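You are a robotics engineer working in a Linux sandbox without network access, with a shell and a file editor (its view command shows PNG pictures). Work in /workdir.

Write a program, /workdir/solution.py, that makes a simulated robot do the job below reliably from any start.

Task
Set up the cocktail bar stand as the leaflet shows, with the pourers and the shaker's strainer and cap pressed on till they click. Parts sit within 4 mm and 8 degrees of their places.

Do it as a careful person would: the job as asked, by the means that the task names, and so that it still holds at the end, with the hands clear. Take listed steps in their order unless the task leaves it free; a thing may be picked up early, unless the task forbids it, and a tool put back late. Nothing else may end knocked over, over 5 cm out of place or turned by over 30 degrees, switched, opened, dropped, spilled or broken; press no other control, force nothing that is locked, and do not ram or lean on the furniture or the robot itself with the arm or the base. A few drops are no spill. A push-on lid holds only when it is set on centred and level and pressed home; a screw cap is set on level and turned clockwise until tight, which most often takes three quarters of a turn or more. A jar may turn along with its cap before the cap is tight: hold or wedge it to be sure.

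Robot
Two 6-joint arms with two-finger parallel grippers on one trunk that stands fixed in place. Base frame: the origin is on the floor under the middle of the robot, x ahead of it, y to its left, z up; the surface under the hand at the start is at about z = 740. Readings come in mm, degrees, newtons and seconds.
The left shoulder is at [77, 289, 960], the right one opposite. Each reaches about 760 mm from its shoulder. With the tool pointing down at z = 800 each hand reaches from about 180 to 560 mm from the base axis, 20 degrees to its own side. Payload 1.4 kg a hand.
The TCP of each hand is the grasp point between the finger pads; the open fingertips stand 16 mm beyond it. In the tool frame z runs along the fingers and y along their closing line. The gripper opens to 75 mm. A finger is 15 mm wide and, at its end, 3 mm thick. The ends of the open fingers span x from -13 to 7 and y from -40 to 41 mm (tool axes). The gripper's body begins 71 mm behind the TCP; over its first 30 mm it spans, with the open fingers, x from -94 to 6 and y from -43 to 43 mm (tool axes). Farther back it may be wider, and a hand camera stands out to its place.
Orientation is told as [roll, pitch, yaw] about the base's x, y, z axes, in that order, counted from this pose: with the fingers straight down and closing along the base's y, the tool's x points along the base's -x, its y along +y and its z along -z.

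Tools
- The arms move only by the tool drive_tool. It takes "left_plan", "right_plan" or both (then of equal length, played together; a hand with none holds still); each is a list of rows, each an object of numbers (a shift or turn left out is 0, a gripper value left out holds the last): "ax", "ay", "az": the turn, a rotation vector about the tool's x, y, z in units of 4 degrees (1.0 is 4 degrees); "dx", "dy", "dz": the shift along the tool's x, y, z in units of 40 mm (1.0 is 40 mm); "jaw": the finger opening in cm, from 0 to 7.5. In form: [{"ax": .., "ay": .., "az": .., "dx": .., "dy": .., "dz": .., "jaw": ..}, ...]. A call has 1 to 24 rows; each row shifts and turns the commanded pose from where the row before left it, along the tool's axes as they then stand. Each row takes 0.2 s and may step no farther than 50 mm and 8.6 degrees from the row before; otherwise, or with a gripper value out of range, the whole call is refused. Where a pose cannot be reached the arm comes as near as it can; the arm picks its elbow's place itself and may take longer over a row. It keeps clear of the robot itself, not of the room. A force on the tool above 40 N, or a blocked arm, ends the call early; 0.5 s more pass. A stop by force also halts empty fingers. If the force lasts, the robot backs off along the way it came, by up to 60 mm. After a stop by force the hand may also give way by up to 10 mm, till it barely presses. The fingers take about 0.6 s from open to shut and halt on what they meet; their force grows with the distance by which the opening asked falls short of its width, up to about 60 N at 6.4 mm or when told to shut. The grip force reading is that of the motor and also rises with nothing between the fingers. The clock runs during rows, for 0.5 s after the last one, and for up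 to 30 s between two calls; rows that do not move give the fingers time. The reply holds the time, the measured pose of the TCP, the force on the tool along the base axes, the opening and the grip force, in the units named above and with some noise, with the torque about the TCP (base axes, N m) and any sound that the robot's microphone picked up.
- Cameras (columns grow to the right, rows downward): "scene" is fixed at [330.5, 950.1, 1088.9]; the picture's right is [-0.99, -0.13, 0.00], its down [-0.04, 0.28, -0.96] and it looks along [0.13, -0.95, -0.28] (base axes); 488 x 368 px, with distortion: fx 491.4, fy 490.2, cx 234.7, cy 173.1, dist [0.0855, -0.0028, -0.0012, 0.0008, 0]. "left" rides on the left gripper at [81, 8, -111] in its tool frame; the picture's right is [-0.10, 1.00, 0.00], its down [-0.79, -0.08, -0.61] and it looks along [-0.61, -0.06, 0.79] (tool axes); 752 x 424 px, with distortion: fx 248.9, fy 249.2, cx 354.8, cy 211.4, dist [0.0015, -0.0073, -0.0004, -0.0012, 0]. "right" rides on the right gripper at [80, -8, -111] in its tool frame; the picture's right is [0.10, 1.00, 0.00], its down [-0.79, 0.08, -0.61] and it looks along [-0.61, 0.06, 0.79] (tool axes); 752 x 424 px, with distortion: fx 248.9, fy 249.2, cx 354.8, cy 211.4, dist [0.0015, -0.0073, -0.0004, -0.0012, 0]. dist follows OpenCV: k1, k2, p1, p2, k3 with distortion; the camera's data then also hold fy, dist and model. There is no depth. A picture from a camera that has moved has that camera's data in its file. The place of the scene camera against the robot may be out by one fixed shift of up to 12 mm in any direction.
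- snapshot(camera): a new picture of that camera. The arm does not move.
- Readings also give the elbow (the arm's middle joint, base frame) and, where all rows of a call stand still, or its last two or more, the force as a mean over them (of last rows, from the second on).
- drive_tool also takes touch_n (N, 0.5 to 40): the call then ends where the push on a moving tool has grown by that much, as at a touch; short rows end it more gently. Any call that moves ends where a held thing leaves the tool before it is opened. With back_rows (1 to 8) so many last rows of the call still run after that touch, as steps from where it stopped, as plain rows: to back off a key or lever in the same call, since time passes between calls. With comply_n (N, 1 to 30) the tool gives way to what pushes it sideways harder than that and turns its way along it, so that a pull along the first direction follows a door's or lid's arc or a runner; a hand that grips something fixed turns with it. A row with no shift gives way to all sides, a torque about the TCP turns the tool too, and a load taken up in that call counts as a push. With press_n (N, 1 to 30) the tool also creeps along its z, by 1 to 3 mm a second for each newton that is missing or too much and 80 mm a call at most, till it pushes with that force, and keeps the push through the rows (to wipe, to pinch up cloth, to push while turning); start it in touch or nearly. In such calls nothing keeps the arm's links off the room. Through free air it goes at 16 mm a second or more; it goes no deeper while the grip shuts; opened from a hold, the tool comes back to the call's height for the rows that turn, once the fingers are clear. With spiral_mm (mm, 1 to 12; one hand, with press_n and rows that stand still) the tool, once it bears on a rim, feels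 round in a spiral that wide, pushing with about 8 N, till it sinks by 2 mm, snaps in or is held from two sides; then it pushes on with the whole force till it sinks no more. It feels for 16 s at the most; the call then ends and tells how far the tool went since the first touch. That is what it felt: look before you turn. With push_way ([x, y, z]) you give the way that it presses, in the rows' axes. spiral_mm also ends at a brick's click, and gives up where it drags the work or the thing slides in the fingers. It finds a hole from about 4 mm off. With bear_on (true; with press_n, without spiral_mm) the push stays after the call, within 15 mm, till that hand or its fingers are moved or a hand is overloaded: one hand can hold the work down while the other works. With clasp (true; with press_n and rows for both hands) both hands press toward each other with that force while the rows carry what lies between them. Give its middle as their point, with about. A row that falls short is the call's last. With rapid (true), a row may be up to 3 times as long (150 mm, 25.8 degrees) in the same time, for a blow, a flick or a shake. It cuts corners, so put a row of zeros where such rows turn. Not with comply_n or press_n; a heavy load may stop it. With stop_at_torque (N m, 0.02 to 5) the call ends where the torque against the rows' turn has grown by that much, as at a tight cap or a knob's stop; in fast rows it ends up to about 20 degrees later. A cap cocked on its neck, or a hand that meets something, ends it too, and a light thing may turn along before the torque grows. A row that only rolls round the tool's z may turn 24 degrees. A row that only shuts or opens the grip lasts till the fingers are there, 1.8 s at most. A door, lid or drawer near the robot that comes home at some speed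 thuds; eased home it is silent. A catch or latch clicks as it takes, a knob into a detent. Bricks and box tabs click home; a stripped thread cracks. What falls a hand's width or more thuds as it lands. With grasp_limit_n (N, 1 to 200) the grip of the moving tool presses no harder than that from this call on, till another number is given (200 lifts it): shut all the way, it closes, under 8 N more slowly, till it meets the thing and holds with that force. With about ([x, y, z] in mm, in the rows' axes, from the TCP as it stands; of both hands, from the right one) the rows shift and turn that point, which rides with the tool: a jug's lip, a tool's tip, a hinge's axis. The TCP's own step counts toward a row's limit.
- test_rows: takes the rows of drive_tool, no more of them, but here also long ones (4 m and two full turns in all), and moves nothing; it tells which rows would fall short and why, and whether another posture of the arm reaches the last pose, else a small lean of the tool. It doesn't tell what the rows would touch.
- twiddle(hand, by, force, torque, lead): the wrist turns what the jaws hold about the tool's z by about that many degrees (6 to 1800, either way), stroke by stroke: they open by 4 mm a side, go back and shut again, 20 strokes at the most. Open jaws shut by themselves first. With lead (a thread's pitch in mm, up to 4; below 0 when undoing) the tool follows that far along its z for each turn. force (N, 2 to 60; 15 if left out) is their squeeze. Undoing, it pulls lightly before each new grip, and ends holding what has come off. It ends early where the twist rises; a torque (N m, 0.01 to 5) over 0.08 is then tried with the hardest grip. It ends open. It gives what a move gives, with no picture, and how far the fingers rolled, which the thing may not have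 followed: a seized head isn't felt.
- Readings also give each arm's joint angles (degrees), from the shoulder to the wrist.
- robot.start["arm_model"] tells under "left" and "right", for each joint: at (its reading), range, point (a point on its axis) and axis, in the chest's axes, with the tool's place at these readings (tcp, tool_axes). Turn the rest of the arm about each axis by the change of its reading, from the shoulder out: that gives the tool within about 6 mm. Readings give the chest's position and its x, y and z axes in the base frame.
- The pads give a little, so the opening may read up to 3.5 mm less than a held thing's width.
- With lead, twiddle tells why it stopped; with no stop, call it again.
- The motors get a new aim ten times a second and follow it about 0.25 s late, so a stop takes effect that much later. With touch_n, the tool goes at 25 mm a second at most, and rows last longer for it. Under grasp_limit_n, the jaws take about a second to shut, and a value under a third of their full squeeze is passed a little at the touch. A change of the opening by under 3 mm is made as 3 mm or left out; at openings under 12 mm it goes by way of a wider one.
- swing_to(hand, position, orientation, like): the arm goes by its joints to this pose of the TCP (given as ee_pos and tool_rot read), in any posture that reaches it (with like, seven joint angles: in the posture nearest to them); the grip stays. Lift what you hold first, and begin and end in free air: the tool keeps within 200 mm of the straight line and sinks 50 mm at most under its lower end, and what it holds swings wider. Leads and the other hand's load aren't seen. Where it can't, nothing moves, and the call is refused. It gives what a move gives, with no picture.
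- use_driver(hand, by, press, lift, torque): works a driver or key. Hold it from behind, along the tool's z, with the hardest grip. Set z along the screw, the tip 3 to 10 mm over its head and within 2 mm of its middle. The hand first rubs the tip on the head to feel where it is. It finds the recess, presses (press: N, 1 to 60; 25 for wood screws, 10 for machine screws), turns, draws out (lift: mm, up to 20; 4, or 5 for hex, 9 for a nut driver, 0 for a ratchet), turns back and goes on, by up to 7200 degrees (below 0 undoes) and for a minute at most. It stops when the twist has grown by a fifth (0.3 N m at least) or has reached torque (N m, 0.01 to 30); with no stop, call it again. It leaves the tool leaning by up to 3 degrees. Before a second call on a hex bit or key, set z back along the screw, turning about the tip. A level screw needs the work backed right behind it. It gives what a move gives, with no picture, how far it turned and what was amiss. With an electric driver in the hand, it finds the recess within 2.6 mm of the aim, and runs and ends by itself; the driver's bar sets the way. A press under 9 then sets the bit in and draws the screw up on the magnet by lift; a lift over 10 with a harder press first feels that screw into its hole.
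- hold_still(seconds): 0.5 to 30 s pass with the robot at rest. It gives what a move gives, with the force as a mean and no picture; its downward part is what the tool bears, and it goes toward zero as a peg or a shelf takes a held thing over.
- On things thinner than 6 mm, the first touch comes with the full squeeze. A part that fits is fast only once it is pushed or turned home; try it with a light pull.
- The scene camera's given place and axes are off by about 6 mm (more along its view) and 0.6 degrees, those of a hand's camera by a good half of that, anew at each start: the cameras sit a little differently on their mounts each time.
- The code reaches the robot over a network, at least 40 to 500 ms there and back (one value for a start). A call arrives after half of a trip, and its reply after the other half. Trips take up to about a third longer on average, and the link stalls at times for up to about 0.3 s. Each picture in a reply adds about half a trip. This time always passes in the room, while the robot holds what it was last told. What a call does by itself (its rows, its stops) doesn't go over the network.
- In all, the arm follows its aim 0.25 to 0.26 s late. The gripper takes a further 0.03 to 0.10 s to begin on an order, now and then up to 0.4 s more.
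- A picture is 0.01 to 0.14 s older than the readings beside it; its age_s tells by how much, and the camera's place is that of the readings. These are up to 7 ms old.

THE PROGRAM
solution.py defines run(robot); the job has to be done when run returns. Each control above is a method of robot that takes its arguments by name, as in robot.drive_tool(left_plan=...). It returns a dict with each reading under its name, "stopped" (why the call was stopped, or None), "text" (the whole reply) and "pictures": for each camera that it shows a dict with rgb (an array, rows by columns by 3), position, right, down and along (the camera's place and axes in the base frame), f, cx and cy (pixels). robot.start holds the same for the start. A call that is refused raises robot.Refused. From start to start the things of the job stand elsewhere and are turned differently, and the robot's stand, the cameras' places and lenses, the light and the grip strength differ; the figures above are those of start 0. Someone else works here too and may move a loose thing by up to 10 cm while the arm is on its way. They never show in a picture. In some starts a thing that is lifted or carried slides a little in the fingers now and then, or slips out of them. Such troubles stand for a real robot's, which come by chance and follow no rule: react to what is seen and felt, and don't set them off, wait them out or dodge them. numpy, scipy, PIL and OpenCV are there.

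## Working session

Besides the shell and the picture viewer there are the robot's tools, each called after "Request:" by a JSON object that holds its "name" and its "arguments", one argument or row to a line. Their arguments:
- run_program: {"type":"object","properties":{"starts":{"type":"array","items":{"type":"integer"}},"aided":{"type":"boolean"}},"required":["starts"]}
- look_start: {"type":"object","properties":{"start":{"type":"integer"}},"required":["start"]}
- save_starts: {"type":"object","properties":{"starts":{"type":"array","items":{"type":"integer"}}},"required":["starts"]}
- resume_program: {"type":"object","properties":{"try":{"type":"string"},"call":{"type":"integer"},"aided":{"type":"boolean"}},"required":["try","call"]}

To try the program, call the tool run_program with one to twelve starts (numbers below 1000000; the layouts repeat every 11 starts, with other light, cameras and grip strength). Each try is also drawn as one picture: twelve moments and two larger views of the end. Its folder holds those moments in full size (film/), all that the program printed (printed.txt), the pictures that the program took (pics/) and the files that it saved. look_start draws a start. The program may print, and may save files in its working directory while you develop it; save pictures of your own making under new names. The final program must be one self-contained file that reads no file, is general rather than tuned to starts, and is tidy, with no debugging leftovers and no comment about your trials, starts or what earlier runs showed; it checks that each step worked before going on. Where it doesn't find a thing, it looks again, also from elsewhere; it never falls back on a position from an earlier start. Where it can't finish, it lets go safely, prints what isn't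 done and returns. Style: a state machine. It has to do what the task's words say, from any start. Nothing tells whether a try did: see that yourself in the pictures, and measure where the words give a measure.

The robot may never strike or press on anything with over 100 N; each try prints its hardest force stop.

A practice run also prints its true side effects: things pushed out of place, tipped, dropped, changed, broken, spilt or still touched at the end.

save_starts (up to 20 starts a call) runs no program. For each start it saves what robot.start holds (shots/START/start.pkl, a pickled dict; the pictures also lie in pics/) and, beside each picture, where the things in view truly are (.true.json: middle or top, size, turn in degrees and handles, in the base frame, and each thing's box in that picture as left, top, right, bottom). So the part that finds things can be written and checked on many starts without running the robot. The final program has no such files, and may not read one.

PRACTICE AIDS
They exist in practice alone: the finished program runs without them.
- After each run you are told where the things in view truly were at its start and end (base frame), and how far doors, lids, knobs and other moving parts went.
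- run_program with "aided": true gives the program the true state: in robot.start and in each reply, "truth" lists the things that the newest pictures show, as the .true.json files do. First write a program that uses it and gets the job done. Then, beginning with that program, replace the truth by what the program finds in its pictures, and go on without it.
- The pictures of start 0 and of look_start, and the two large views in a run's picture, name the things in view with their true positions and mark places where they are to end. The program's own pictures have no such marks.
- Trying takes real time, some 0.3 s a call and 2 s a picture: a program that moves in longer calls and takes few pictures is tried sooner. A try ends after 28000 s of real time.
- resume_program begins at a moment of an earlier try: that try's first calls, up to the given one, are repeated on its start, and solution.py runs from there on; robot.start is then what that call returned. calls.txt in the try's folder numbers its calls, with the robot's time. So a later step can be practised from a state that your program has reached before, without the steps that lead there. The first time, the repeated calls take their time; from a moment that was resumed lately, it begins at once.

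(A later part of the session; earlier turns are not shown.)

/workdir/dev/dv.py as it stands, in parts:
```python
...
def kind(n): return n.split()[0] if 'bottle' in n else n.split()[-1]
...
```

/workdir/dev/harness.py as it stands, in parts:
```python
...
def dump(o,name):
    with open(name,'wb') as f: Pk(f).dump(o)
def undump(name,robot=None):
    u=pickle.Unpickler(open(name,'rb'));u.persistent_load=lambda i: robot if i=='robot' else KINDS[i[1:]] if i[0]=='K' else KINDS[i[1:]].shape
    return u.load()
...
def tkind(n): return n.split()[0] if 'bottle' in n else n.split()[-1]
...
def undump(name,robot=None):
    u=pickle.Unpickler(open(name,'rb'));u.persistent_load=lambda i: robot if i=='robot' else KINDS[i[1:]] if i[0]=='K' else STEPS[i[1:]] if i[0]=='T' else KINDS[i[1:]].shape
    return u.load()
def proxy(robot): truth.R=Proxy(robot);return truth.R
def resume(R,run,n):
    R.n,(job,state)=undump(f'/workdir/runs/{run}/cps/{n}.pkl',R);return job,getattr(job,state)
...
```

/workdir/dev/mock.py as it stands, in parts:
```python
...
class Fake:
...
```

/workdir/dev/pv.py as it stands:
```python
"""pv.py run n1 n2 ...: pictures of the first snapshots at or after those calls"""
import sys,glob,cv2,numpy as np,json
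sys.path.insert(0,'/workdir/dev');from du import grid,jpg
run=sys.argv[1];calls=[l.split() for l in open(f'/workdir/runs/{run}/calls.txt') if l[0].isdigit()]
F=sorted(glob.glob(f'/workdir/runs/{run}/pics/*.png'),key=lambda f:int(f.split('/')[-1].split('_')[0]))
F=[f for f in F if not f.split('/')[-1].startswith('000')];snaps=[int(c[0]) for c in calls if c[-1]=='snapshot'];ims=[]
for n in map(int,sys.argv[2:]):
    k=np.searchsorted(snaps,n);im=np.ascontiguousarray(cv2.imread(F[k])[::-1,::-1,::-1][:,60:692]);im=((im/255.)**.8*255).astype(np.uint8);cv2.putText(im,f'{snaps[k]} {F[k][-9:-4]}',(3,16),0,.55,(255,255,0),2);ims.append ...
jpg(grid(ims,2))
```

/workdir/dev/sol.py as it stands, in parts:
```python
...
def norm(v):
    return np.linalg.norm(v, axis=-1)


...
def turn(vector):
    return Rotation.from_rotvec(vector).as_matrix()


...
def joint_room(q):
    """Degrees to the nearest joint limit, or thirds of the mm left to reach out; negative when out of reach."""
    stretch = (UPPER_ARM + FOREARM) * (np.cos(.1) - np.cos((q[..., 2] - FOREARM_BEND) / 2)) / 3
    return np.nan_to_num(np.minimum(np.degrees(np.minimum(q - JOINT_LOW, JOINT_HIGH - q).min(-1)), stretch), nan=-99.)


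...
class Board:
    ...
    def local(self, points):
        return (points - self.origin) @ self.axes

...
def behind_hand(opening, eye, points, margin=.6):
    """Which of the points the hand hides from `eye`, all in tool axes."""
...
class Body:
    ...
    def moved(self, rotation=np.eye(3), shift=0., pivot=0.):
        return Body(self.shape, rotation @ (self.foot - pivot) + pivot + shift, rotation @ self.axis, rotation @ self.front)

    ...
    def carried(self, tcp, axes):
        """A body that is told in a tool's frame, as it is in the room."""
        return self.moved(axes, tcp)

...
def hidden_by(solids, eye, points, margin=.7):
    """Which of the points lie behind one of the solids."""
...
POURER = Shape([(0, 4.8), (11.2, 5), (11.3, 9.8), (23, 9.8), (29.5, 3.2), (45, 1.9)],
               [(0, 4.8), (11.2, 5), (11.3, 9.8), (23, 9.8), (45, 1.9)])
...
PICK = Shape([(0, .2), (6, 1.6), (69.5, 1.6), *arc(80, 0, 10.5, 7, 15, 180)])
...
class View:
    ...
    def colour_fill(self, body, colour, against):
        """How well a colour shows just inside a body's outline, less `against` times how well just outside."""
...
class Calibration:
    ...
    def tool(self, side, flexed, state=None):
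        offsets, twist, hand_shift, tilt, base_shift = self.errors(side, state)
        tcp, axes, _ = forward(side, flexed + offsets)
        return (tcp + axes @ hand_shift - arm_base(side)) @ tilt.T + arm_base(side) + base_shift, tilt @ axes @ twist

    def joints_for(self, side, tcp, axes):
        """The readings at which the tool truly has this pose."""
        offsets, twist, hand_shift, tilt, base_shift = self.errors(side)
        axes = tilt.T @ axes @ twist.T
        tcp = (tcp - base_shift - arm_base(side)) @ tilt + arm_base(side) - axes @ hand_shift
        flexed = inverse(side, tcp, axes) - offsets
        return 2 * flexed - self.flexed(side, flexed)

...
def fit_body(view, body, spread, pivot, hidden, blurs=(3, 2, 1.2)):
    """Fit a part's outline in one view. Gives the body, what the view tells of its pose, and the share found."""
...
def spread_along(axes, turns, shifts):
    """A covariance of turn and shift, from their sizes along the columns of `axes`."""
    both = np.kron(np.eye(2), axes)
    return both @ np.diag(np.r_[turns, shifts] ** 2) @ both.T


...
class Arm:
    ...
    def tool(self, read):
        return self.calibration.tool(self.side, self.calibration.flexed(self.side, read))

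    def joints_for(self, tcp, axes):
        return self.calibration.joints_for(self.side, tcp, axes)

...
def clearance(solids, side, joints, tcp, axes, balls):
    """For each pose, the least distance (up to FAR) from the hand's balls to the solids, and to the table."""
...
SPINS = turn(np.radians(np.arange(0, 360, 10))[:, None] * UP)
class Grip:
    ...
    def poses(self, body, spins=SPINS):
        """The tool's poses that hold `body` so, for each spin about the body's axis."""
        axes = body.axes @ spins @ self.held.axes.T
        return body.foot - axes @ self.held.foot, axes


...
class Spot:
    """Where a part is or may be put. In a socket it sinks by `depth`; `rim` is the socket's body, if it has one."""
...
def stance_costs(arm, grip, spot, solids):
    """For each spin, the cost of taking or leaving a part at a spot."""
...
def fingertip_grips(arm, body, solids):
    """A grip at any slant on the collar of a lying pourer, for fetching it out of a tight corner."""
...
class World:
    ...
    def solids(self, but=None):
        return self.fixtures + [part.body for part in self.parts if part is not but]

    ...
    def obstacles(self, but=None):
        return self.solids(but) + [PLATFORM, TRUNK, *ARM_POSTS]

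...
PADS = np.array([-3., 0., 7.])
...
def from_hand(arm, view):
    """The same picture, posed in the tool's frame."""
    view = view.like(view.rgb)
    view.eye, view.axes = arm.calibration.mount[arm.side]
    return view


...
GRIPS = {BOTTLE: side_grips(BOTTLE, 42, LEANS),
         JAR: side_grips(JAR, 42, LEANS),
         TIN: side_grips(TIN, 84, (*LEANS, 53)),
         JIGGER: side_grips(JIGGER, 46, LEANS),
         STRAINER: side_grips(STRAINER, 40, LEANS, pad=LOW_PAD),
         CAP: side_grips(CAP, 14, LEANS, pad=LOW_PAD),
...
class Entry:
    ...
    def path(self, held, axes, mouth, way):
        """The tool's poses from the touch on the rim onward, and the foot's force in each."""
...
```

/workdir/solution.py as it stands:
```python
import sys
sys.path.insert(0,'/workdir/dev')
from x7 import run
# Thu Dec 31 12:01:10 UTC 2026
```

```bash
cd /workdir/runs; sed -n 950,1066p 044_start118/printed.txt | grep -v "lag\|^    stand\|rim" | cut -c1-190
```

```text
    in hand 0.149
   held [ 0.  -0.2 -0.1] [ 0.2 -0.  -0.1] T[4, 2, 2] z[783.0, 852.0] tilt1 yaw-58.0
    follow stand False 0.28 0.28 [-1.   1.5  0. ] -0.1
  touch way 1 [-0.3  0.6 -3.7]
    in hand 0.129
   held [-0.1 -0.1  0.2] [-0.  0.  0.] T[4, 3, 1] z[758.0, 826.0] tilt0 yaw-59.0
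    follow stand False 0.27 0.27 [-0.4  0.1  0. ] -0.2
    foot [  0.    0.6 -12.4] [-1.7, 1.5, 2.3]
[1149 2114s] lower
    in hand 0.139
   held [ 0.  -0.1 -0. ] [ 0.1 -0.1 -0.1] T[4, 3, 0] z[758.0, 826.0] tilt0 yaw-59.0
    follow stand False 0.29 0.3 [-0.4  0.4  0. ] -0.1
    foot [ -0.5  -0.7 -12.7] [-1.9, 0.6, 8.3]
[1151 2116s] release
[1154 2122s] inspect
    sight [-2.3  3.1 -0.5] [0.  0.2 0. ] 0.64 T[5, 0, 1] z[758.0, 826.0] tilt0 yaw-58.0
[1155 2122s] choose
[1155 2122s] plan
stirrer cost 2.9 right axis [-0.4 -0.  -0.9] at [ 562.2 -251.8  818.5]
[1155 2122s] approach
    sight [-3.1 -1.5 -0. ] [-1.   0.4  0. ] 0.23 T[9, 5, 0] z[744.0, 893.0] tilt2 yaw-97.0
[1158 2133s] grasp
  at grip [-1.6  0.2 -4.2] [-0.   1.1 -0.2]
  closed 15.4 16.0
[1164 2141s] lift
[1166 2143s] carry
  put cost 1.6 [456.   18.3 745. ] [0. 0. 1.]
   ! call 1167 drive_tool {'stopped': 'stopped in row 1 (right hand): the held thing left the tool; the commanded pose is now the measured one', 'heard': 'thud', 'stopped in row 1 (right han
TROUBLE stirrer: stopped in row 1 (right hand): the held thing left the tool; the commanded pose is now the measured one
[1168 2145s] recover
[1168 2145s] after_slip
[1171 2149s] choose
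[1171 2149s] search
  candidate stirrer [ 663.1 -237.6  745.4] [-1.  -0.3  0. ] 1.47 T[0, -1, 1] z[731.0, 761.0] tilt88 yaw107.0
  confirmed 0.0 [ 664.5 -234.6  745.5] [-1.  -0.3  0. ] T[-1, -4, 1] z[731.0, 761.0] tilt88 yaw107.0
  candidate stirrer [ 486.9 -270.1  769.4] [-0.1 -1.   0. ] 0.78 T[176, 31, -23] z[731.0, 761.0] tilt88 yaw107.0
  confirmed 0.36 [ 481.8 -274.5  767.8] [ 0. -1. -0.] T[181, 36, -22] z[731.0, 761.0] tilt88 yaw107.0
[1195 2205s] choose
[1195 2205s] plan
stirrer cost 24.5 right axis [-0.9 -0.  -0.4] at [ 481.8 -274.5  767.8]
[1195 2205s] approach
    sight [-3.6  1.9 -0.2] [ 0.1 -0.  -6.5] 0.0 T[185, 34, -22] z[731.0, 761.0] tilt88 yaw107.0
TROUBLE stirrer: the part is not where it was
[1198 2224s] recover
[1201 2228s] make_sure
  make sure 0.22 [ 1.2 -1.  -7. ] T[180, 36, -15] z[731.0, 761.0] tilt88 yaw107.0
[1209 2247s] choose
[1209 2247s] plan
stirrer cost 39.5 right axis [-0.9 -0.  -0.4] at [ 483.  -275.5  760.8]
[1209 2247s] approach
TROUBLE stirrer: the hand has met something
[1216 2269s] recover
[1219 2272s] make_sure
  make sure 0.25 [-2.9 -2.1  6.4] T[183, 39, -21] z[731.0, 761.0] tilt88 yaw107.0
[1229 2298s] choose
[1229 2298s] plan
stirrer cost 26.6 right axis [-0.9 -0.  -0.4] at [ 480.1 -277.6  767.2]
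[1229 2298s] approach
    sight [-2.   1.4 -0.1] [-0.   0.  -1.2] 0.0 T[185, 37, -21] z[731.0, 761.0] tilt88 yaw107.0
TROUBLE stirrer: the part is not where it was
[1235 2318s] recover
[1238 2320s] make_sure
  make sure 0.22 [11.   1.2  6.9] T[172, 37, -28] z[731.0, 761.0] tilt88 yaw107.0
[1245 2340s] choose
[1245 2340s] plan
stirrer cost 41.3 right axis [ 0.9 -0.  -0.4] at [ 491.  -276.4  774.1]
[1245 2340s] approach
    sight [16.4 -5.9  0.1] [  0.1  -0.  -17.8] 0.09 T[156, 43, -28] z[731.0, 761.0] tilt88 yaw107.0
TROUBLE stirrer: the part is not where it was
[1248 2353s] recover
[1251 2356s] make_sure
  make sure 0.26 [11.7 -2.5  0.4] T[160, 40, -29] z[731.0, 761.0] tilt88 yaw107.0
[1259 2379s] choose
[1259 2379s] plan
stirrer cost 51.4 right axis [ 0.9 -0.  -0.4] at [ 502.8 -278.8  774.6]
[1259 2379s] approach
    sight [ 7.8 -1.9  0. ] [-0.   0.  -8.6] 0.17 T[152, 42, -29] z[731.0, 761.0] tilt88 yaw107.0
[1262 2391s] grasp
  at grip [1.6 0.6 8.5] [ 0.5 -0.2  0.1]
TROUBLE stirrer: the hand did not get down to the part
[1269 2402s] recover
[1272 2406s] make_sure
  make sure 0 [0. 0. 0.] T[152, 42, -29] z[731.0, 761.0] tilt88 yaw107.0
TROUBLE stirrer: the part is lost
[1281 2426s] recover
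[1281 2426s] choose
[1281 2426s] search
  candidate stirrer [ 671.6 -239.9  745.4] [-1.  -0.2  0. ] 1.38 T[-9, 1, 1] z[731.0, 761.0] tilt88 yaw107.0
  confirmed 0.26 [ 677.  -237.1  743.1] [-1.  -0.1 -0. ] T[-14, -2, 3] z[731.0, 761.0] tilt88 yaw107.0
  candidate stirrer [ 484.5 -272.8  767.1] [-0.1 -1.   0.1] 0.69 T[178, 34, -21] z[731.0, 761.0] tilt88 yaw107.0
  confirmed 0.2 [ 487.2 -277.7  755.1] [-0.1 -1.   0.2] T[176, 39, -9] z[731.0, 761.0] tilt88 yaw107.0
  candidate stirrer [ 646.6 -152.7  818.5] [0. 0. 1.] 0.61 T[16, -86, -72] z[731.0, 761.0] tilt88 yaw107.0
  confirmed 0.2 [ 648.9 -158.1  819.8] [-0.1  0.1  1. ] T[14, -81, -74] z[731.0, 761.0] tilt88 yaw107.0
  candidate stirrer [ 654.4 -242.3  745.4] [1.  0.3 0. ] 1.97 T[9, 3, 1] z[731.0, 761.0] tilt88 yaw107.0
  confirmed 0.99 [ 654.5 -243.1  745.8] [1.  0.3 0. ] T[8, 4, 0] z[731.0, 761.0] tilt88 yaw107.0
[1332 2536s] choose
[1332 2536s] plan
stirrer cost inf left axis [-0. -0. -1.] at [ 654.5 -243.1  745.8]
TROUBLE stirrer: no arm can take the part
[1332 2536s] recover
[1332 2536s] make_sure
  make sure 0.7 [ 0.1 -0.1 -3.1] T[8, 4, 3] z[731.0, 761.0] tilt88 yaw107.0
[1338 2551s] choose
[1338 2551s] plan
stirrer cost inf left axis [-0. -0. -1.] at [ 654.6 -243.2  742.7]
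```

```bash
cd /workdir/runs; sed -n 672,716p 044_start119/printed.txt | grep -v "lag\|^    stand\|rim" | cut -c1-190;  sed -n 752,775p 044_start119/printed.txt | grep -v "lag\|^    stand\|rim" | cut -c1-190; sed -n 240,262p 044_start119/printed.txt | grep -v "lag\|^    stand\|rim" | cut -c1-190
```

```text
    tip score 0.33
  tip 3 [ 1.2 -1.  -2.4] T[6, 0, 2] z[787.0, 936.0] tilt0 yaw-58.0 mine [ 1.8  1.6 57.2]
[816 1607s] peck
  peck 0.9 [-4.2  2.1  1.1]
[824 1619s] withdraw
[826 1622s] sight_tip
   ! call 830 drive_tool {'stopped': 'stopped in row 4 (right hand): the held thing left the tool; the commanded pose is now the measured one', 'stopped in row 4 (right hand)': 'the held thi
TROUBLE stirrer: stopped in row 4 (right hand): the held thing left the tool; the commanded pose is now the measured one
[831 1630s] recover
[831 1630s] after_slip
[834 1635s] choose
[834 1635s] search
  candidate stirrer [476.6  33.5 775.4] [-0.9 -0.4  0. ] 1.61 T[-11, -10, 2] z[763.0, 791.0] tilt87 yaw-69.0
  confirmed 0.36 [431.8  83.3 773.5] [-0.3 -1.   0. ] T[34, -60, 3] z[763.0, 791.0] tilt87 yaw-69.0
[852 1675s] choose
[852 1675s] plan
stirrer cost 17.5 right axis [ 0.9 -0.  -0.4] at [431.8  83.3 773.5]
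[852 1675s] approach
    sight [-13.4   2.9   0. ] [-0.1  0.  13.7] 0.15 T[48, -63, 3] z[763.0, 791.0] tilt87 yaw-69.0
[854 1690s] grasp
  at grip [1.6 2.  4.1] [ 0.1 -0.2  0.1]
  closed 0.0 16.0
TROUBLE stirrer: the fingers did not close on the part
[864 1704s] recover
[867 1709s] make_sure
  make sure 0 [0. 0. 0.] T[49, -66, 3] z[764.0, 791.0] tilt87 yaw-66.0
TROUBLE stirrer: the part is lost
[874 1721s] recover
[874 1721s] choose
[874 1721s] search
  candidate stirrer [461.7  22.2 775.4] [0.9 0.4 0. ] 2.22 T[5, -2, 2] z[764.0, 791.0] tilt87 yaw-66.0
  confirmed 1.06 [464.4  20.9 776.1] [0.9 0.4 0.1] T[3, -1, 1] z[764.0, 791.0] tilt87 yaw-66.0
[891 1762s] choose
[891 1762s] plan
stirrer cost inf left axis [-0. -0. -1.] at [464.4  20.9 776.1]
TROUBLE stirrer: no arm can take the part
[891 1762s] recover
[943 1916s] make_sure
  make sure 1.08 [-0.7 -2.4 -0.4] T[1, -2, 1] z[764.0, 791.0] tilt87 yaw-66.0
[950 1928s] choose
[950 1928s] plan
muddler cost 10.1 right axis [-0.6 -0.  -0.8] at [ 640.1 -303.   815. ]
[950 1928s] approach
    sight [-5.1 -0.1 -0.6] [-0.1 -0.   0. ] 0.66 T[6, -3, 1] z[744.0, 886.0] tilt0 yaw-89.0
[955 1940s] grasp
  at grip [ 1.2 -0.2  0.3] [-0.1 -0.3  0. ]
  closed 21.8 22.0
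[963 1949s] lift
   ! call 964 drive_tool {'stopped': 'stopped in row 8 (right hand): the held thing left the tool; the commanded pose is now the measured one', 'stopped in row 8 (right hand)': 'the held thi
TROUBLE muddler: stopped in row 8 (right hand): the held thing left the tool; the commanded pose is now the measured one
[965 1952s] recover
[965 1952s] after_slip
[968 1957s] choose
[968 1957s] search
  candidate muddler [ 639.7 -305.   815. ] [0. 0. 1.] 1.84 T[1, -2, 0] z[744.0, 886.0] tilt0 yaw-97.0
  confirmed 2.04 [ 635.6 -305.2  812.5] [-0. -0.  1.] T[5, -2, 2] z[744.0, 886.0] tilt0 yaw-97.0
[984 1988s] choose
[984 1988s] plan
muddler cost 10.2 right axis [-0.6 -0.  -0.8] at [ 635.6 -305.2  812.5]
[984 1988s] approach
    sight [ 2.1 -0.1  0. ] [-0. -0. -0.] 0.66 T[3, -2, 2] z[744.0, 886.0] tilt0 yaw-97.0
green pourer cost 18.1 right axis [-1.  -0.  -0.2] at [325.6  61.4 747.7]
[326 653s] approach
    sight [-1.   1.6  0.3] [ 0.  0. -0.] 0.46 T[5, -4, 2] z[737.0, 764.0] tilt90 yaw73.0
[329 690s] grasp
  at grip [-1.4  0.5 -0.3] [-0.3  0.5 -0.7]
  closed 18.7 19.6
[336 700s] lift
    in hand 0.254
   held [ 1.8  0.1 -1.1] [-0.   0.6  0.1] T[4, -3, 2] z[753.0, 780.0] tilt90 yaw72.0
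[338 701s] carry
  put cost 7.1 [534.  161.  839.5] [0. 0. 1.]
   ! call 339 drive_tool {'stopped': 'stopped in row 5 (right hand): the held thing left the tool; the commanded pose is now the measured one', 'stopped in row 5 (right hand)': 'the held thi
TROUBLE green pourer: stopped in row 5 (right hand): the held thing left the tool; the commanded pose is now the measured one
[340 704s] recover
[340 704s] after_slip
[343 708s] choose
[343 708s] search
  candidate pourer [320.2 140.5 749.8] [-1.   0.3  0. ] 2.08 T[6, -3, 0] z[736.0, 764.0] tilt90 yaw73.0
  confirmed 1.3 [323.  141.1 749.7] [-1.   0.3  0. ] T[3, -4, 0] z[736.0, 764.0] tilt90 yaw73.0
[360 747s] choose
[360 747s] plan
green pourer cost 16.9 right axis [-1.  -0.  -0.2] at [323.  141.1 749.7]
[360 747s] approach
```

```bash
cd /workdir/dev; sed -n 296,326p ../runs/044_start117/printed.txt | grep -v "lag\|^    stand\|rim" | cut -c1-150; cat > t9.py <<'E'
from harness import *
import mock
sol.say=lambda *a:0
R=proxy(mock.Fake(7));job,state=resume(R,'044_start117',416);w=job.world;step=job.step
part=[p for p in w.parts if p.kind is step.kind and not p.seat][0];b=part.body
print(b.middle,b.axis,'rack local',w.rack.local(b.middle),w.rack.origin,w.rack.yaw)
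for p in w.parts:
    if norm(p.body.middle-b.middle)<200: print(p.kind.name,p.body.middle)
print([ (f.foot,f.shape.radius) for f in w.fixtures[3:]], w.leaflet.local(b.middle))
S=w.obstacles(part);arm=w.arms[1]
def rep(tag,S):
    G=GRIPS[POURER]+fingertip_grips(arm,b,S);c=np.array([stance_costs(arm,g,Spot(b),S) for g in G]);print(tag,c.min(1).round())
    k,s=np.unravel_index(c.argmin(),c.shape);tcp,ax=G[k].poses(b,SPINS[s]);j=arm.joints_for(tcp,ax)
    print('   held',G[k].held.axis,'z',ax[:,2],'y',ax[:,1],'joints',np.degrees(j),'room',joint_room(j).round(1),'gaps',[(type(x).__name__,clearance([x],'right',j[None],tcp[None],ax[None],G[k].balls)[0][0].round(1)) for x in S if clearance([x],'right',j[None],tcp[None],ax[None],G[k].balls)[0][0]<15],'h',clearance([],'right',j[None],tcp[None],ax[None],G[k].balls)[1])
rep('all',S);rep('all',S)
rep('no picks',[s for s in S if getattr(s,'shape',0) is not PICK])
rep('no picks/rack',[s for s in S if getattr(s,'shape',0) is not PICK and s is not w.rack])
rep('none',[])
E
./py t9.py; python3 pv.py 044_start117 419 445
```

```text
    label view [ 0.  0. -5.]
    sight [-3.   0.2 -0.1] [0.2 0.1 0. ] 0.56 T[4, -1, 0] z[756.0, 851.0] tilt0 yaw-90.0
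    label view [0. 0. 4.]
  label error 0.0 T[1, -1, 0] z[756.0, 851.0] tilt0 yaw-90.0 stand 0.1
[385 699s] choose
[385 699s] plan
red pourer cost 89.3 right axis [-0.7  0.6  0.5] at [ 657.7 -376.4  747.7]
[385 699s] choose
[385 699s] plan_fetch
fetch muddler cost 14.3 right axis [-0.6 -0.  -0.8] at [ 631.6 -331.   815. ]
[385 699s] approach
    sight [-6.2  1.2 -0.7] [-0.3 -0.1  0. ] 0.69 T[5, 0, 1] z[744.0, 886.0] tilt0 yaw-95.0
[388 726s] grasp
  at grip [ 0.6  0.1 -1. ] [ 0. -0.  0.]
  closed 21.6 22.0
[392 732s] lift
    in hand 0.257
   held [-5.4  2.2  3.8] [-0.8 -2.1  0.6] T[2, -2, 4] z[775.0, 918.0] tilt1 yaw-95.0
[394 735s] carry
  put cost 11.8 [ 393.5 -329.8  740. ] [0. 0. 1.]
[400 747s] set_down
    in hand 0.252
   held [-0.2 -0.5  0.2] [ 0.2 -0.  -0.1] T[2, -1, 2] z[752.0, 895.0] tilt2 yaw-115.0
  set down [ 4.   2.5 -0.5] [-0. -0.  1.]
[405 755s] release
[408 758s] inspect
[ 657.7 -376.4  747.7] [ 0.8  0.6 -0. ] rack local [  57.7 -125.2  -16.3] [ 610. -247.  764.] -0.07853981633974483
pick [ 577.6 -304.   789.2]
pick [ 573.6 -347.   789.2]
pick [ 636.6 -201.   789.2]
stirrer [ 635.4 -263.9  814.9]
pourer [ 657.7 -376.4  747.7]
[(array([ 591., -483.,  740.]), np.float64(53.0)), (array([597., 568., 740.]), np.float64(61.0))] [-159.9 -493.9   35.1]
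all [inf inf inf inf inf inf inf inf inf inf inf 32. inf 55.]
   held [0. 1. 0.] z [ 0.4 -0.5 -0.8] y [ 0.8  0.6 -0. ] joints [ -2.   77.9  33.7  43.2 -28.6  40. ] room 1.7 gaps [('Board', np.float64(7.1)), ('Body', np.float64(5.9)), ('Body', np.float64(6.7))] h [-0.9]
all [inf inf inf inf inf inf inf inf inf inf inf 32. inf 55.]
   held [0. 1. 0.] z [ 0.4 -0.5 -0.8] y [ 0.8  0.6 -0. ] joints [ -2.   77.9  33.7  43.2 -28.6  40. ] room 1.7 gaps [('Board', np.float64(7.1)), ('Body', np.float64(5.9)), ('Body', np.float64(6.7))] h [-0.9]
no picks [inf inf inf inf inf inf inf inf inf inf inf 32. inf 55.]
   held [0. 1. 0.] z [ 0.4 -0.5 -0.8] y [ 0.8  0.6 -0. ] joints [ -2.   77.9  33.7  43.2 -28.6  40. ] room 1.7 gaps [('Board', np.float64(7.1))] h [-0.9]
no picks/rack [inf inf inf inf inf 36. 39. inf inf inf inf 22. inf  8.]
   held [-0.7  0.2  0.6] z [ 0.6  0.3 -0.8] y [-0.4  0.9 -0. ] joints [-12.6  67.3  55.9  25.   24.1 -34.3] room 10.7 gaps [] h [1.5]
none [inf inf inf inf inf 36. 16. inf inf inf inf 17. inf  7.]
   held [-0.6  0.1  0.8] z [ 0.6  0.4 -0.7] y [-0.6  0.8  0. ] joints [-15.6  65.1  65.   13.6  35.7 -39.9] room 16.1 gaps [] h [1.2]
```

```bash
cd /workdir/runs; f(){ sed -n $2p 044_start$1/printed.txt | grep -v "^    stand\|rim\|follow stand F\|in hand\|^\[.*\(withdraw\|insert\)" | cut -c1-150; echo ======; }; f 114 572,690; f 120 292,302
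```

```text
   held [-3.9 -1.1 -4.2] [ 0.6  0.8 -0.5] T[0, 2, -4] z[759.0, 815.0] tilt7 yaw152.0
    foot [ 5.6 -3.9 -4.4] [-1.5, 0.0, 7.2]
   held [ 3.  -0.6  2.9] [ 0.3 -0.4 -0.2] T[0, 2, -1] z[776.0, 832.0] tilt7 yaw152.0
  touch way 0 [-1.4  2.7  5. ]
  SLID 1.4 [3.6 0.1 5.8]
   held [ 0.2 -0.3  4.9] [ 0.2 -0.7 -0.2] T[-1, 3, 7] z[778.0, 840.0] tilt13 yaw153.0
  touch way 1 [-9.5  1.8 -0.4]
   held [-1.3  0.4 -0. ] [-0.3  0.2  0.3] T[-3, 4, 4] z[769.0, 826.0] tilt9 yaw153.0
    foot [-1.6  0.3 -2.2] [-3.8, 2.0, 7.1]
  SLID 1.69 [4.3 0.3 5.7]
   held [ 2.4 -0.5  2.3] [ 0.5 -0.2 -0.4] T[-3, 2, 7] z[782.0, 840.0] tilt10 yaw153.0
  touch way -1 [-0.2 -0.7 -3.7]
   held [-4.1 -0.8 -3.5] [ 0.4  0.4 -0.3] T[-4, 5, 1] z[759.0, 815.0] tilt8 yaw153.0
    foot [ 8.1 -2.8 -8.3] [5.0, -2.6, -1.8]
[702 1361s] lower
   held [-3.5 -0.6 -2.3] [ 0.3 -0.5 -0.2] T[-4, 6, -4] z[759.0, 815.0] tilt7 yaw153.0
    foot [ 7.5 -6.5 -4.5] [0.6, -0.2, 5.6]
   held [4.5 0.5 2.3] [-0.5  0.2  0.4] T[-3, 3, 0] z[776.0, 831.0] tilt8 yaw153.0
  touch way -1 [ 0.7 -3.2  4.2]
   held [ 0.1  0.2 -0. ] [-0.2  0.2  0.2] T[-3, 5, -2] z[768.0, 823.0] tilt7 yaw153.0
    foot [ 9.2 -2.3  1.9] [3.2, -2.2, 2.3]
   held [-0.4  0.1  0.4] [-0.2  0.1  0.1] T[-3, 3, 1] z[779.0, 835.0] tilt7 yaw153.0
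  touch way 0 [-1.2  2.2  5.5]
   held [1.7 0.3 0.7] [-0.2 -0.4  0.1] T[-2, 3, 7] z[779.0, 841.0] tilt13 yaw154.0
  touch way 1 [-5.4 -2.8 -0.8]
   held [0.3 0.5 0.5] [-0.2  0.2  0.1] T[-4, 4, 6] z[766.0, 824.0] tilt12 yaw152.0
    foot [-1.7  2.3 -6.1] [-2.6, 2.6, 6.6]
[743 1419s] lower
   held [-0.3 -0.  -0.9] [ 0.1  0.5 -0.1] T[-6, 4, 6] z[758.0, 818.0] tilt14 yaw153.0
    foot [  7.6  -4.9 -13.2] [0.1, 0.4, 6.5]
TROUBLE jigger: the part does not go in
[747 1424s] recover
[747 1424s] try_again
   held [-3.4 -0.5 -3.9] [ 0.4  0.7 -0.3] T[-6, 3, 0] z[813.0, 874.0] tilt15 yaw153.0
[750 1428s] carry
  put cost 1.4 [404.2  25.  760. ] [0. 0. 1.]
  SLID 1.52 [-20.2   0.3 -20.6]
   held [-20.   -0.1 -21.5] [-0.  -0.3  0. ] T[-5, 5, -30] z[782.0, 842.0] tilt15 yaw154.0
TROUBLE jigger: there is no room to work the part in
[753 1432s] recover
[753 1432s] try_again
  SLID 1.67 [-12.1  -0.3 -15.7]
   held [-12.2  -0.3 -15.4] [-0.1  0.2  0.2] T[-5, 6, -49] z[817.0, 877.0] tilt15 yaw154.0
[756 1436s] put_away
  put cost 58.8 [241.3 140.4 755.6] [-0.  -1.   0.1]
    lag [ 0.7 -0.  -1.8]
    lag [ 0.   0.  -1.3]
    lag [ 0.4 -1.4 -2.5]
    lag [-0.3 -0.9 -1.4]
    lag [ 1.5 -2.8 -0.4]
[763 1454s] set_down
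   held [-1.1  0.  -0.6] [-0.3  0.1  0.3] T[10, 51, 8] z[755.0, 805.0] tilt97 yaw-63.0
  set down [ 1.4 -3.5  1.5] [-0.  -1.   0.1]
[769 1465s] release
[772 1469s] inspect
    sight [-9.1 -2.   0. ] [-0.   0.   9.1] 0.07 T[27, 53, 0] z[727.0, 790.0] tilt84 yaw7.0
[773 1469s] make_sure
  make sure 0 [0. 0. 0.] T[18, 51, 0] z[727.0, 790.0] tilt84 yaw7.0
TROUBLE jigger: the part is lost
[782 1491s] recover
[782 1491s] choose
[782 1491s] search
  candidate jigger [258.3 158.1 758.3] [0.3 1.  0.1] 0.46 T[3, 5, 0] z[727.0, 790.0] tilt84 yaw7.0
  confirmed 0.96 [256.3 164.9 755.5] [-0.  -1.   0.1] T[5, -2, 3] z[727.0, 790.0] tilt84 yaw7.0
[802 1539s] choose
[802 1539s] plan
jigger cost 3.6 left axis [-0.8 -0.  -0.6] at [256.3 164.9 755.5]
[802 1539s] approach
    lag [-0.1  0.1 -1.1]
    lag [ 0.2 -0.4 -0.4]
    lag [ 0.2 -0.6 -0.1]
    lag [ 0.5 -0.9  0.3]
======
    lag [ 0.1 -0.8  4.5]
    lag [0.1 0.2 5.3]
    sight [-3.5 -0.5 -0.8] [0.1 0.8 8.6] 0.58 T[7, -1, 1] z[740.0, 760.0] tilt90 yaw174.0
[379 739s] grasp
    lag [-1.2  8.2  3.8]
    lag [ 0.5 13.4 10.1]
TROUBLE green pourer: the hand has met something
[384 746s] recover
[387 749s] make_sure
  make sure 1.01 [ 3.7 -1.4 -1.1] T[3, 0, 2] z[740.0, 760.0] tilt90 yaw174.0
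[394 763s] choose
======
```

```bash
cd /workdir/runs; f(){ sed -n $2p 044_start$1/printed.txt | grep -v "^    stand\|rim\|follow stand F\|in hand\|^\[.*\(withdraw\|insert\)\|lag" | cut -c1-150; echo ======; }; f 114 540,572; f 118 690,775 | head -40; echo; for r in 04[04]_*; do awk '/^jigger cost/{on=1} /^jar cost/{on=0} on&&/touch/{n++} END{printf "%d ",n}' $r/printed.txt; done; echo; for k in "^tin cost|^strainer cost" "^strainer cost|^cap cost" "^cap cost|^jigger cost" "^jar cost|^stirrer cost" "^muddler cost|^pick 1 cost" "^orange cost|^orange pourer cost" "^orange pourer cost|^tin cost"; do for r in 04[04]_*; do awk -v a="${k%%|*}" -v b="${k##*|}" '$0~a{on=1} $0~b{on=0} on&&/touch/{n++} END{printf "%d ",n}' $r/printed.txt; done; echo $k; done
```

```text
   ! call 636 drive_tool {'heard': 'snap'}
  press 24 [-3.7  0.1 -1.7] 10
[636 1252s] release
[639 1256s] inspect
    sight [-2.4  3.3 -0.9] [-0.  0. -0.] 0.3 
[640 1256s] choose
[640 1256s] plan
jigger cost 3.5 left axis [-0.6 -0.  -0.8] at [531.7 356.9 763.3]
[640 1256s] approach
    sight [ 0.4 -1.8 -0.2] [ 0.  0. -0.] 0.28 T[4, -1, 2] z[740.0, 790.0] tilt0 yaw171.0
[645 1265s] grasp
  at grip [ 1.2 -0.6 -1.5] [-0.3 -0.1  0.1]
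  closed 40.2 42.0
[651 1274s] lift
   held [-0.6  0.  -0.1] [ 0.1  0.  -0.1] T[4, -2, 2] z[755.0, 806.0] tilt1 yaw171.0
[653 1276s] carry
  put cost 1.1 [404.2  25.  760. ] [0. 0. 1.]
   held [-0.1 -0.5  0.3] [ 0.2 -0.3 -0.1] T[4, -1, 2] z[787.0, 838.0] tilt0 yaw151.0
  touch way 1 [-6.   2.4  1. ]
   held [ 0.  -0.1 -0.3] [ 0.  -0.1 -0. ] T[4, 0, 1] z[768.0, 819.0] tilt0 yaw151.0
    foot [ 0.6  0.7 -3.1] [-3.0, 1.6, 6.6]
[665 1303s] lower
======
  at grip [-2.4 -1.2 -0.1] [-0.5  0.6 -0. ]
  closed 40.7 42.0
[806 1525s] lift
   held [-1.1  0.6 -0.4] [-0.5  0.4  0.4] T[3, 5, 3] z[760.0, 812.0] tilt1 yaw-28.0
[808 1526s] carry
  put cost 1.2 [453.7 -29.6 760. ] [0. 0. 1.]
   held [ 0.2  1.3 -1.2] [-1.   1.6  0.8] T[4, 1, 2] z[786.0, 839.0] tilt4 yaw-56.0
  touch way 1 [-7.8  2.2  2.3]
   held [ 0.4  0.5 -0.7] [-0.6  0.1  0.5] T[5, 4, 1] z[767.0, 819.0] tilt2 yaw-55.0
    foot [ 0.3  0.3 -3.2] [-2.0, 2.0, 5.2]
[820 1554s] lower
   held [-1.9 -1.3 -3.2] [ 0.7 -0.1 -0.5] T[2, 5, -2] z[761.0, 820.0] tilt9 yaw-55.0
    foot [ 6.8 -3.7 -2.7] [1.4, 1.0, 5.6]
   held [ 1.  -0.5  1.2] [ 0.3 -0.2 -0.2] T[2, 4, -1] z[773.0, 833.0] tilt10 yaw-54.0
  touch way -1 [-1.4 -0.8  6.9]
  SLID 1.66 [-0.8 -0.5  5.9]
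   held [-0.7 -0.1  5.9] [ 0.1 -0.7 -0.1] T[-2, 6, 8] z[773.0, 840.0] tilt20 yaw-55.0
  touch way 1 [-5.1  1.  -0.7]
   held [-5.6 -0.2 -4.5] [-0.   0.7  0.1] T[-3, 9, -1] z[768.0, 828.0] tilt12 yaw-53.0
    foot [-0.2 -1.   4.3] [-2.6, 2.5, 6.1]
   held [-1.8  0.4 -2.1] [-0.2  0.7  0.1] T[-3, 8, 1] z[780.0, 840.0] tilt13 yaw-53.0
  touch way -1 [ 0.9 -2.3  3.3]
   held [-1.   0.   0.6] [ 0.1 -0.2 -0.2] T[-4, 10, -1] z[766.0, 824.0] tilt9 yaw-53.0
    foot [10.9 -2.4  0.8] [4.4, -2.4, 1.7]
   held [ 1.6  0.4 -1. ] [-0.2  1.3  0. ] T[-3, 7, 1] z[777.0, 835.0] tilt10 yaw-53.0
  touch way -1 [ 0.7 -1.8  3.7]
   held [-1.2 -0.4  0.6] [ 0.4 -0.3 -0.3] T[-5, 9, -1] z[768.0, 825.0] tilt8 yaw-53.0
    foot [11.4 -2.3  2.3] [3.3, -2.2, 1.7]
   held [-0.3  0.2 -0. ] [-0.1  0.2  0. ] T[-3, 7, 2] z[778.0, 836.0] tilt9 yaw-53.0
  touch way 0 [-2.7  2.   7. ]
  SLID 1.55 [4.5 0.1 6.6]
   held [ 1.1 -0.1  3.4] [-0.1 -0.7  0.3] T[-5, 7, 9] z[780.0, 843.0] tilt16 yaw-51.0
  touch way 1 [-4.2 -1.2 -1.6]
   held [-4.3 -0.7 -2. ] [ 0.5 -0.  -0.3] T[-7, 11, 3] z[767.0, 827.0] tilt12 yaw-53.0
    foot [-1.   0.5 -1. ] [-2.7, 3.2, 5.9]
TROUBLE jigger: the part does not go in
======

1 1 1 1 1 1 1 1 1 1 8 1 1 1 16 1 1 
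1 1 1 1 1 1 1 1 1 2 2 1 1 1 1 1 1 ^tin cost|^strainer cost
1 1 1 1 1 1 1 1 1 1 1 1 1 1 1 1 1 ^strainer cost|^cap cost
1 1 1 1 2 1 1 1 1 1 1 1 1 1 1 1 1 ^cap cost|^jigger cost
1 1 1 1 1 1 2 1 1 1 1 1 1 1 1 1 1 ^jar cost|^stirrer cost
1 1 4 4 1 1 1 1 1 1 2 1 1 2 2 1 2 ^muddler cost|^pick 1 cost
3 3 3 3 3 3 3 5 3 3 4 3 3 3 3 3 3 ^orange cost|^orange pourer cost
3 3 2 3 3 7 3 4 3 4 3 3 3 2 12 3 3 ^orange pourer cost|^tin cost
```

```bash
cd /workdir/dev; cat > t10.py <<'E'
"""in-hand refit variants against truth"""
from harness import *
import mock,glob,re
sol.say=lambda *a:0;sol.keep=lambda *a,**k:0
def variants(w,part,held,view):
    arm=[a for a in w.arms if a.side==view.side][0];solids=w.solids(part)
    own,(tcp,axes)=from_hand(arm,view),arm.calibration.tool(arm.side,view.joints)
    masked=copy.copy(own);masked.free,masked.cache=view.free,{}
    hidden=lambda p:behind_hand(view.opening,own.eye,p)|hidden_by(solids,view.eye,tcp+p@axes.T)
    def fit(start,spread):
        body,_,found=fit_body(own,start,spread,PADS,hidden)
        return found*(.15+max(masked.colour_fill(body,part.kind.colour,1),0)),body
    S=lambda t,s:spread_along(np.eye(3),[.015,t,.015],[s,.5,s])
    out={'old':fit(held,S(.02,1.8)),'tight':fit(held,S(.02,.6))}
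    for a in (-.3,-.2,-.1,0,.1,.2,.3): out[a]=fit(held.moved(turn([0,a,0]),0,PADS),S(.04,.6))
    return {k:(s,b.carried(tcp,axes)) for k,(s,b) in out.items()},held.carried(tcp,axes)
res=[]
for run in sys.argv[2:]:
    R=proxy(mock.Fake(0));cps=sorted(int(os.path.basename(f)[:-4]) for f in glob.glob(f'/workdir/runs/{run}/cps/*.pkl'));at=None
    for f in sorted(glob.glob(f'/workdir/runs/{run}/views/*_held_*.pkl')+glob.glob(f'/workdir/runs/{run}/views/*_try_*.pkl'),key=lambda f:int(os.path.basename(f).split('_')[0])):
        _,tag,k=os.path.basename(f)[:-4].split('_');v=undump(f);n=max(c for c in cps if c<=v.call)
        if n!=at:
            job,_=resume(R,run,n);at=n;w=job.world
        ps=[p for p in w.parts if p.kind.name==k and not p.seat]
        if not ps: continue
        o,was=variants(w,ps[0],v.was,v)
        T=[t for t in v.truth or [] if tkind(t['name'])==k]
        if not T: continue
        t=min(T,key=lambda t:norm(np.array(t['centre'])-was.middle))
        if norm(np.array(t['centre'])-was.middle)>40: continue
        f_=lambda b:(np.degrees(np.arccos(b.axis[2])),np.array(t['centre'])-b.middle)
        res.append((run,v.call,tag,k,t['tilt'],f_(was),{a:(s,*f_(b)) for a,(s,b) in o.items()}))
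pickle.dump(res,open(sys.argv[1],'wb'));print(len(res))
E
(./py t10.py /tmp/r1.pkl 044_start11{0,1,2,3,4} &  ./py t10.py /tmp/r2.pkl 044_start11{5,6,7,8,9} 044_start120; wait) 2>&1 | tail -5
```

```text
  File "/workdir/dev/t10.py", line 21, in <module>
    _,tag,k=os.path.basename(f)[:-4].split('_');v=undump(f);n=max(c for c in cps if c<=v.call)
                                                              ~~~^^^^^^^^^^^^^^^^^^^^^^^^^^^^^
ValueError: max() iterable argument is empty
339
```

```bash
cd /workdir/dev; ls; wc -l src/*.py; cat use.sh; cat final.py; cat build.py
```

```text
__pycache__
ag.py
ba.py
ba_007_start4.pkl
build.py
cal.pkl
crop.py
du.py
dv.py
e1.py
e2.py
e3.py
e4.py
e5.py
e6.py
e7.py
e8.py
e9.py
ed.py
final.py
final_sol.py
fitarm.py
fitstand.py
harness.py
ih.py
kin0.py
l.sh
lay.pkl
lg.sh
lib0.py
lib1.py
lib2.py
m.py
mkcal.py
mock.py
mont.py
mw.py
ov.py
p.py
pk.py
pl.py
pool.py
pool2.py
pv.py
py
sn.py
sol.py
src
src_bak1
src_bak2
src_bak3
src_bak4
src_bak5
src_bak6
st.py
st_007_start4.pkl
sw.py
t.py
t1.py
t10.py
t2.py
t3.py
t4.py
t5.py
t6.py
t7.py
t8.py
t9.py
tl.py
tr.py
truecam.py
use.sh
x1.py
x10.py
x11.py
x12.py
x13.py
x2.py
x3.py
x4.py
x5.py
x6.py
x7.py
x8.py
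x9.py
   118 src/a_kin.py
   290 src/b_shapes.py
   174 src/c_view.py
   164 src/d_calib.py
   254 src/e_find.py
   262 src/f_move.py
    68 src/g_room.py
   160 src/h_plan.py
   269 src/i_world.py
   141 src/j_handle.py
   165 src/k_job.py
   490 src/l_machine.py
  2555 total
#!/bin/bash
cd /workdir/dev && python3 build.py && python3 -c "import $1" && printf "import sys\nsys.path.insert(0,'/workdir/dev')\nfrom $1 import run\n# $(date)\n" > ../solution.py
import re,subprocess,ast
subprocess.run(['python3','/workdir/dev/build.py'])
s=''.join(l for l in open('/workdir/dev/sol.py') if not l.rstrip().endswith('#dbg'))
ast.parse(s);open('/workdir/dev/final_sol.py','w').write(s);print(len(s.split('\n')),'lines',max(map(len,s.split('\n'))))
import glob,os
_s=''.join(open(f).read() for f in sorted(glob.glob('/workdir/dev/src/[a-z]_*.py')))
if not os.path.exists('/workdir/dev/sol.py') or open('/workdir/dev/sol.py').read()!=_s:
    open(f'/tmp/sol{os.getpid()}.py','w').write(_s);os.system(f'cp /tmp/sol{os.getpid()}.py /workdir/dev/.sol{os.getpid()} && mv /workdir/dev/.sol{os.getpid()} /workdir/dev/sol.py')
```

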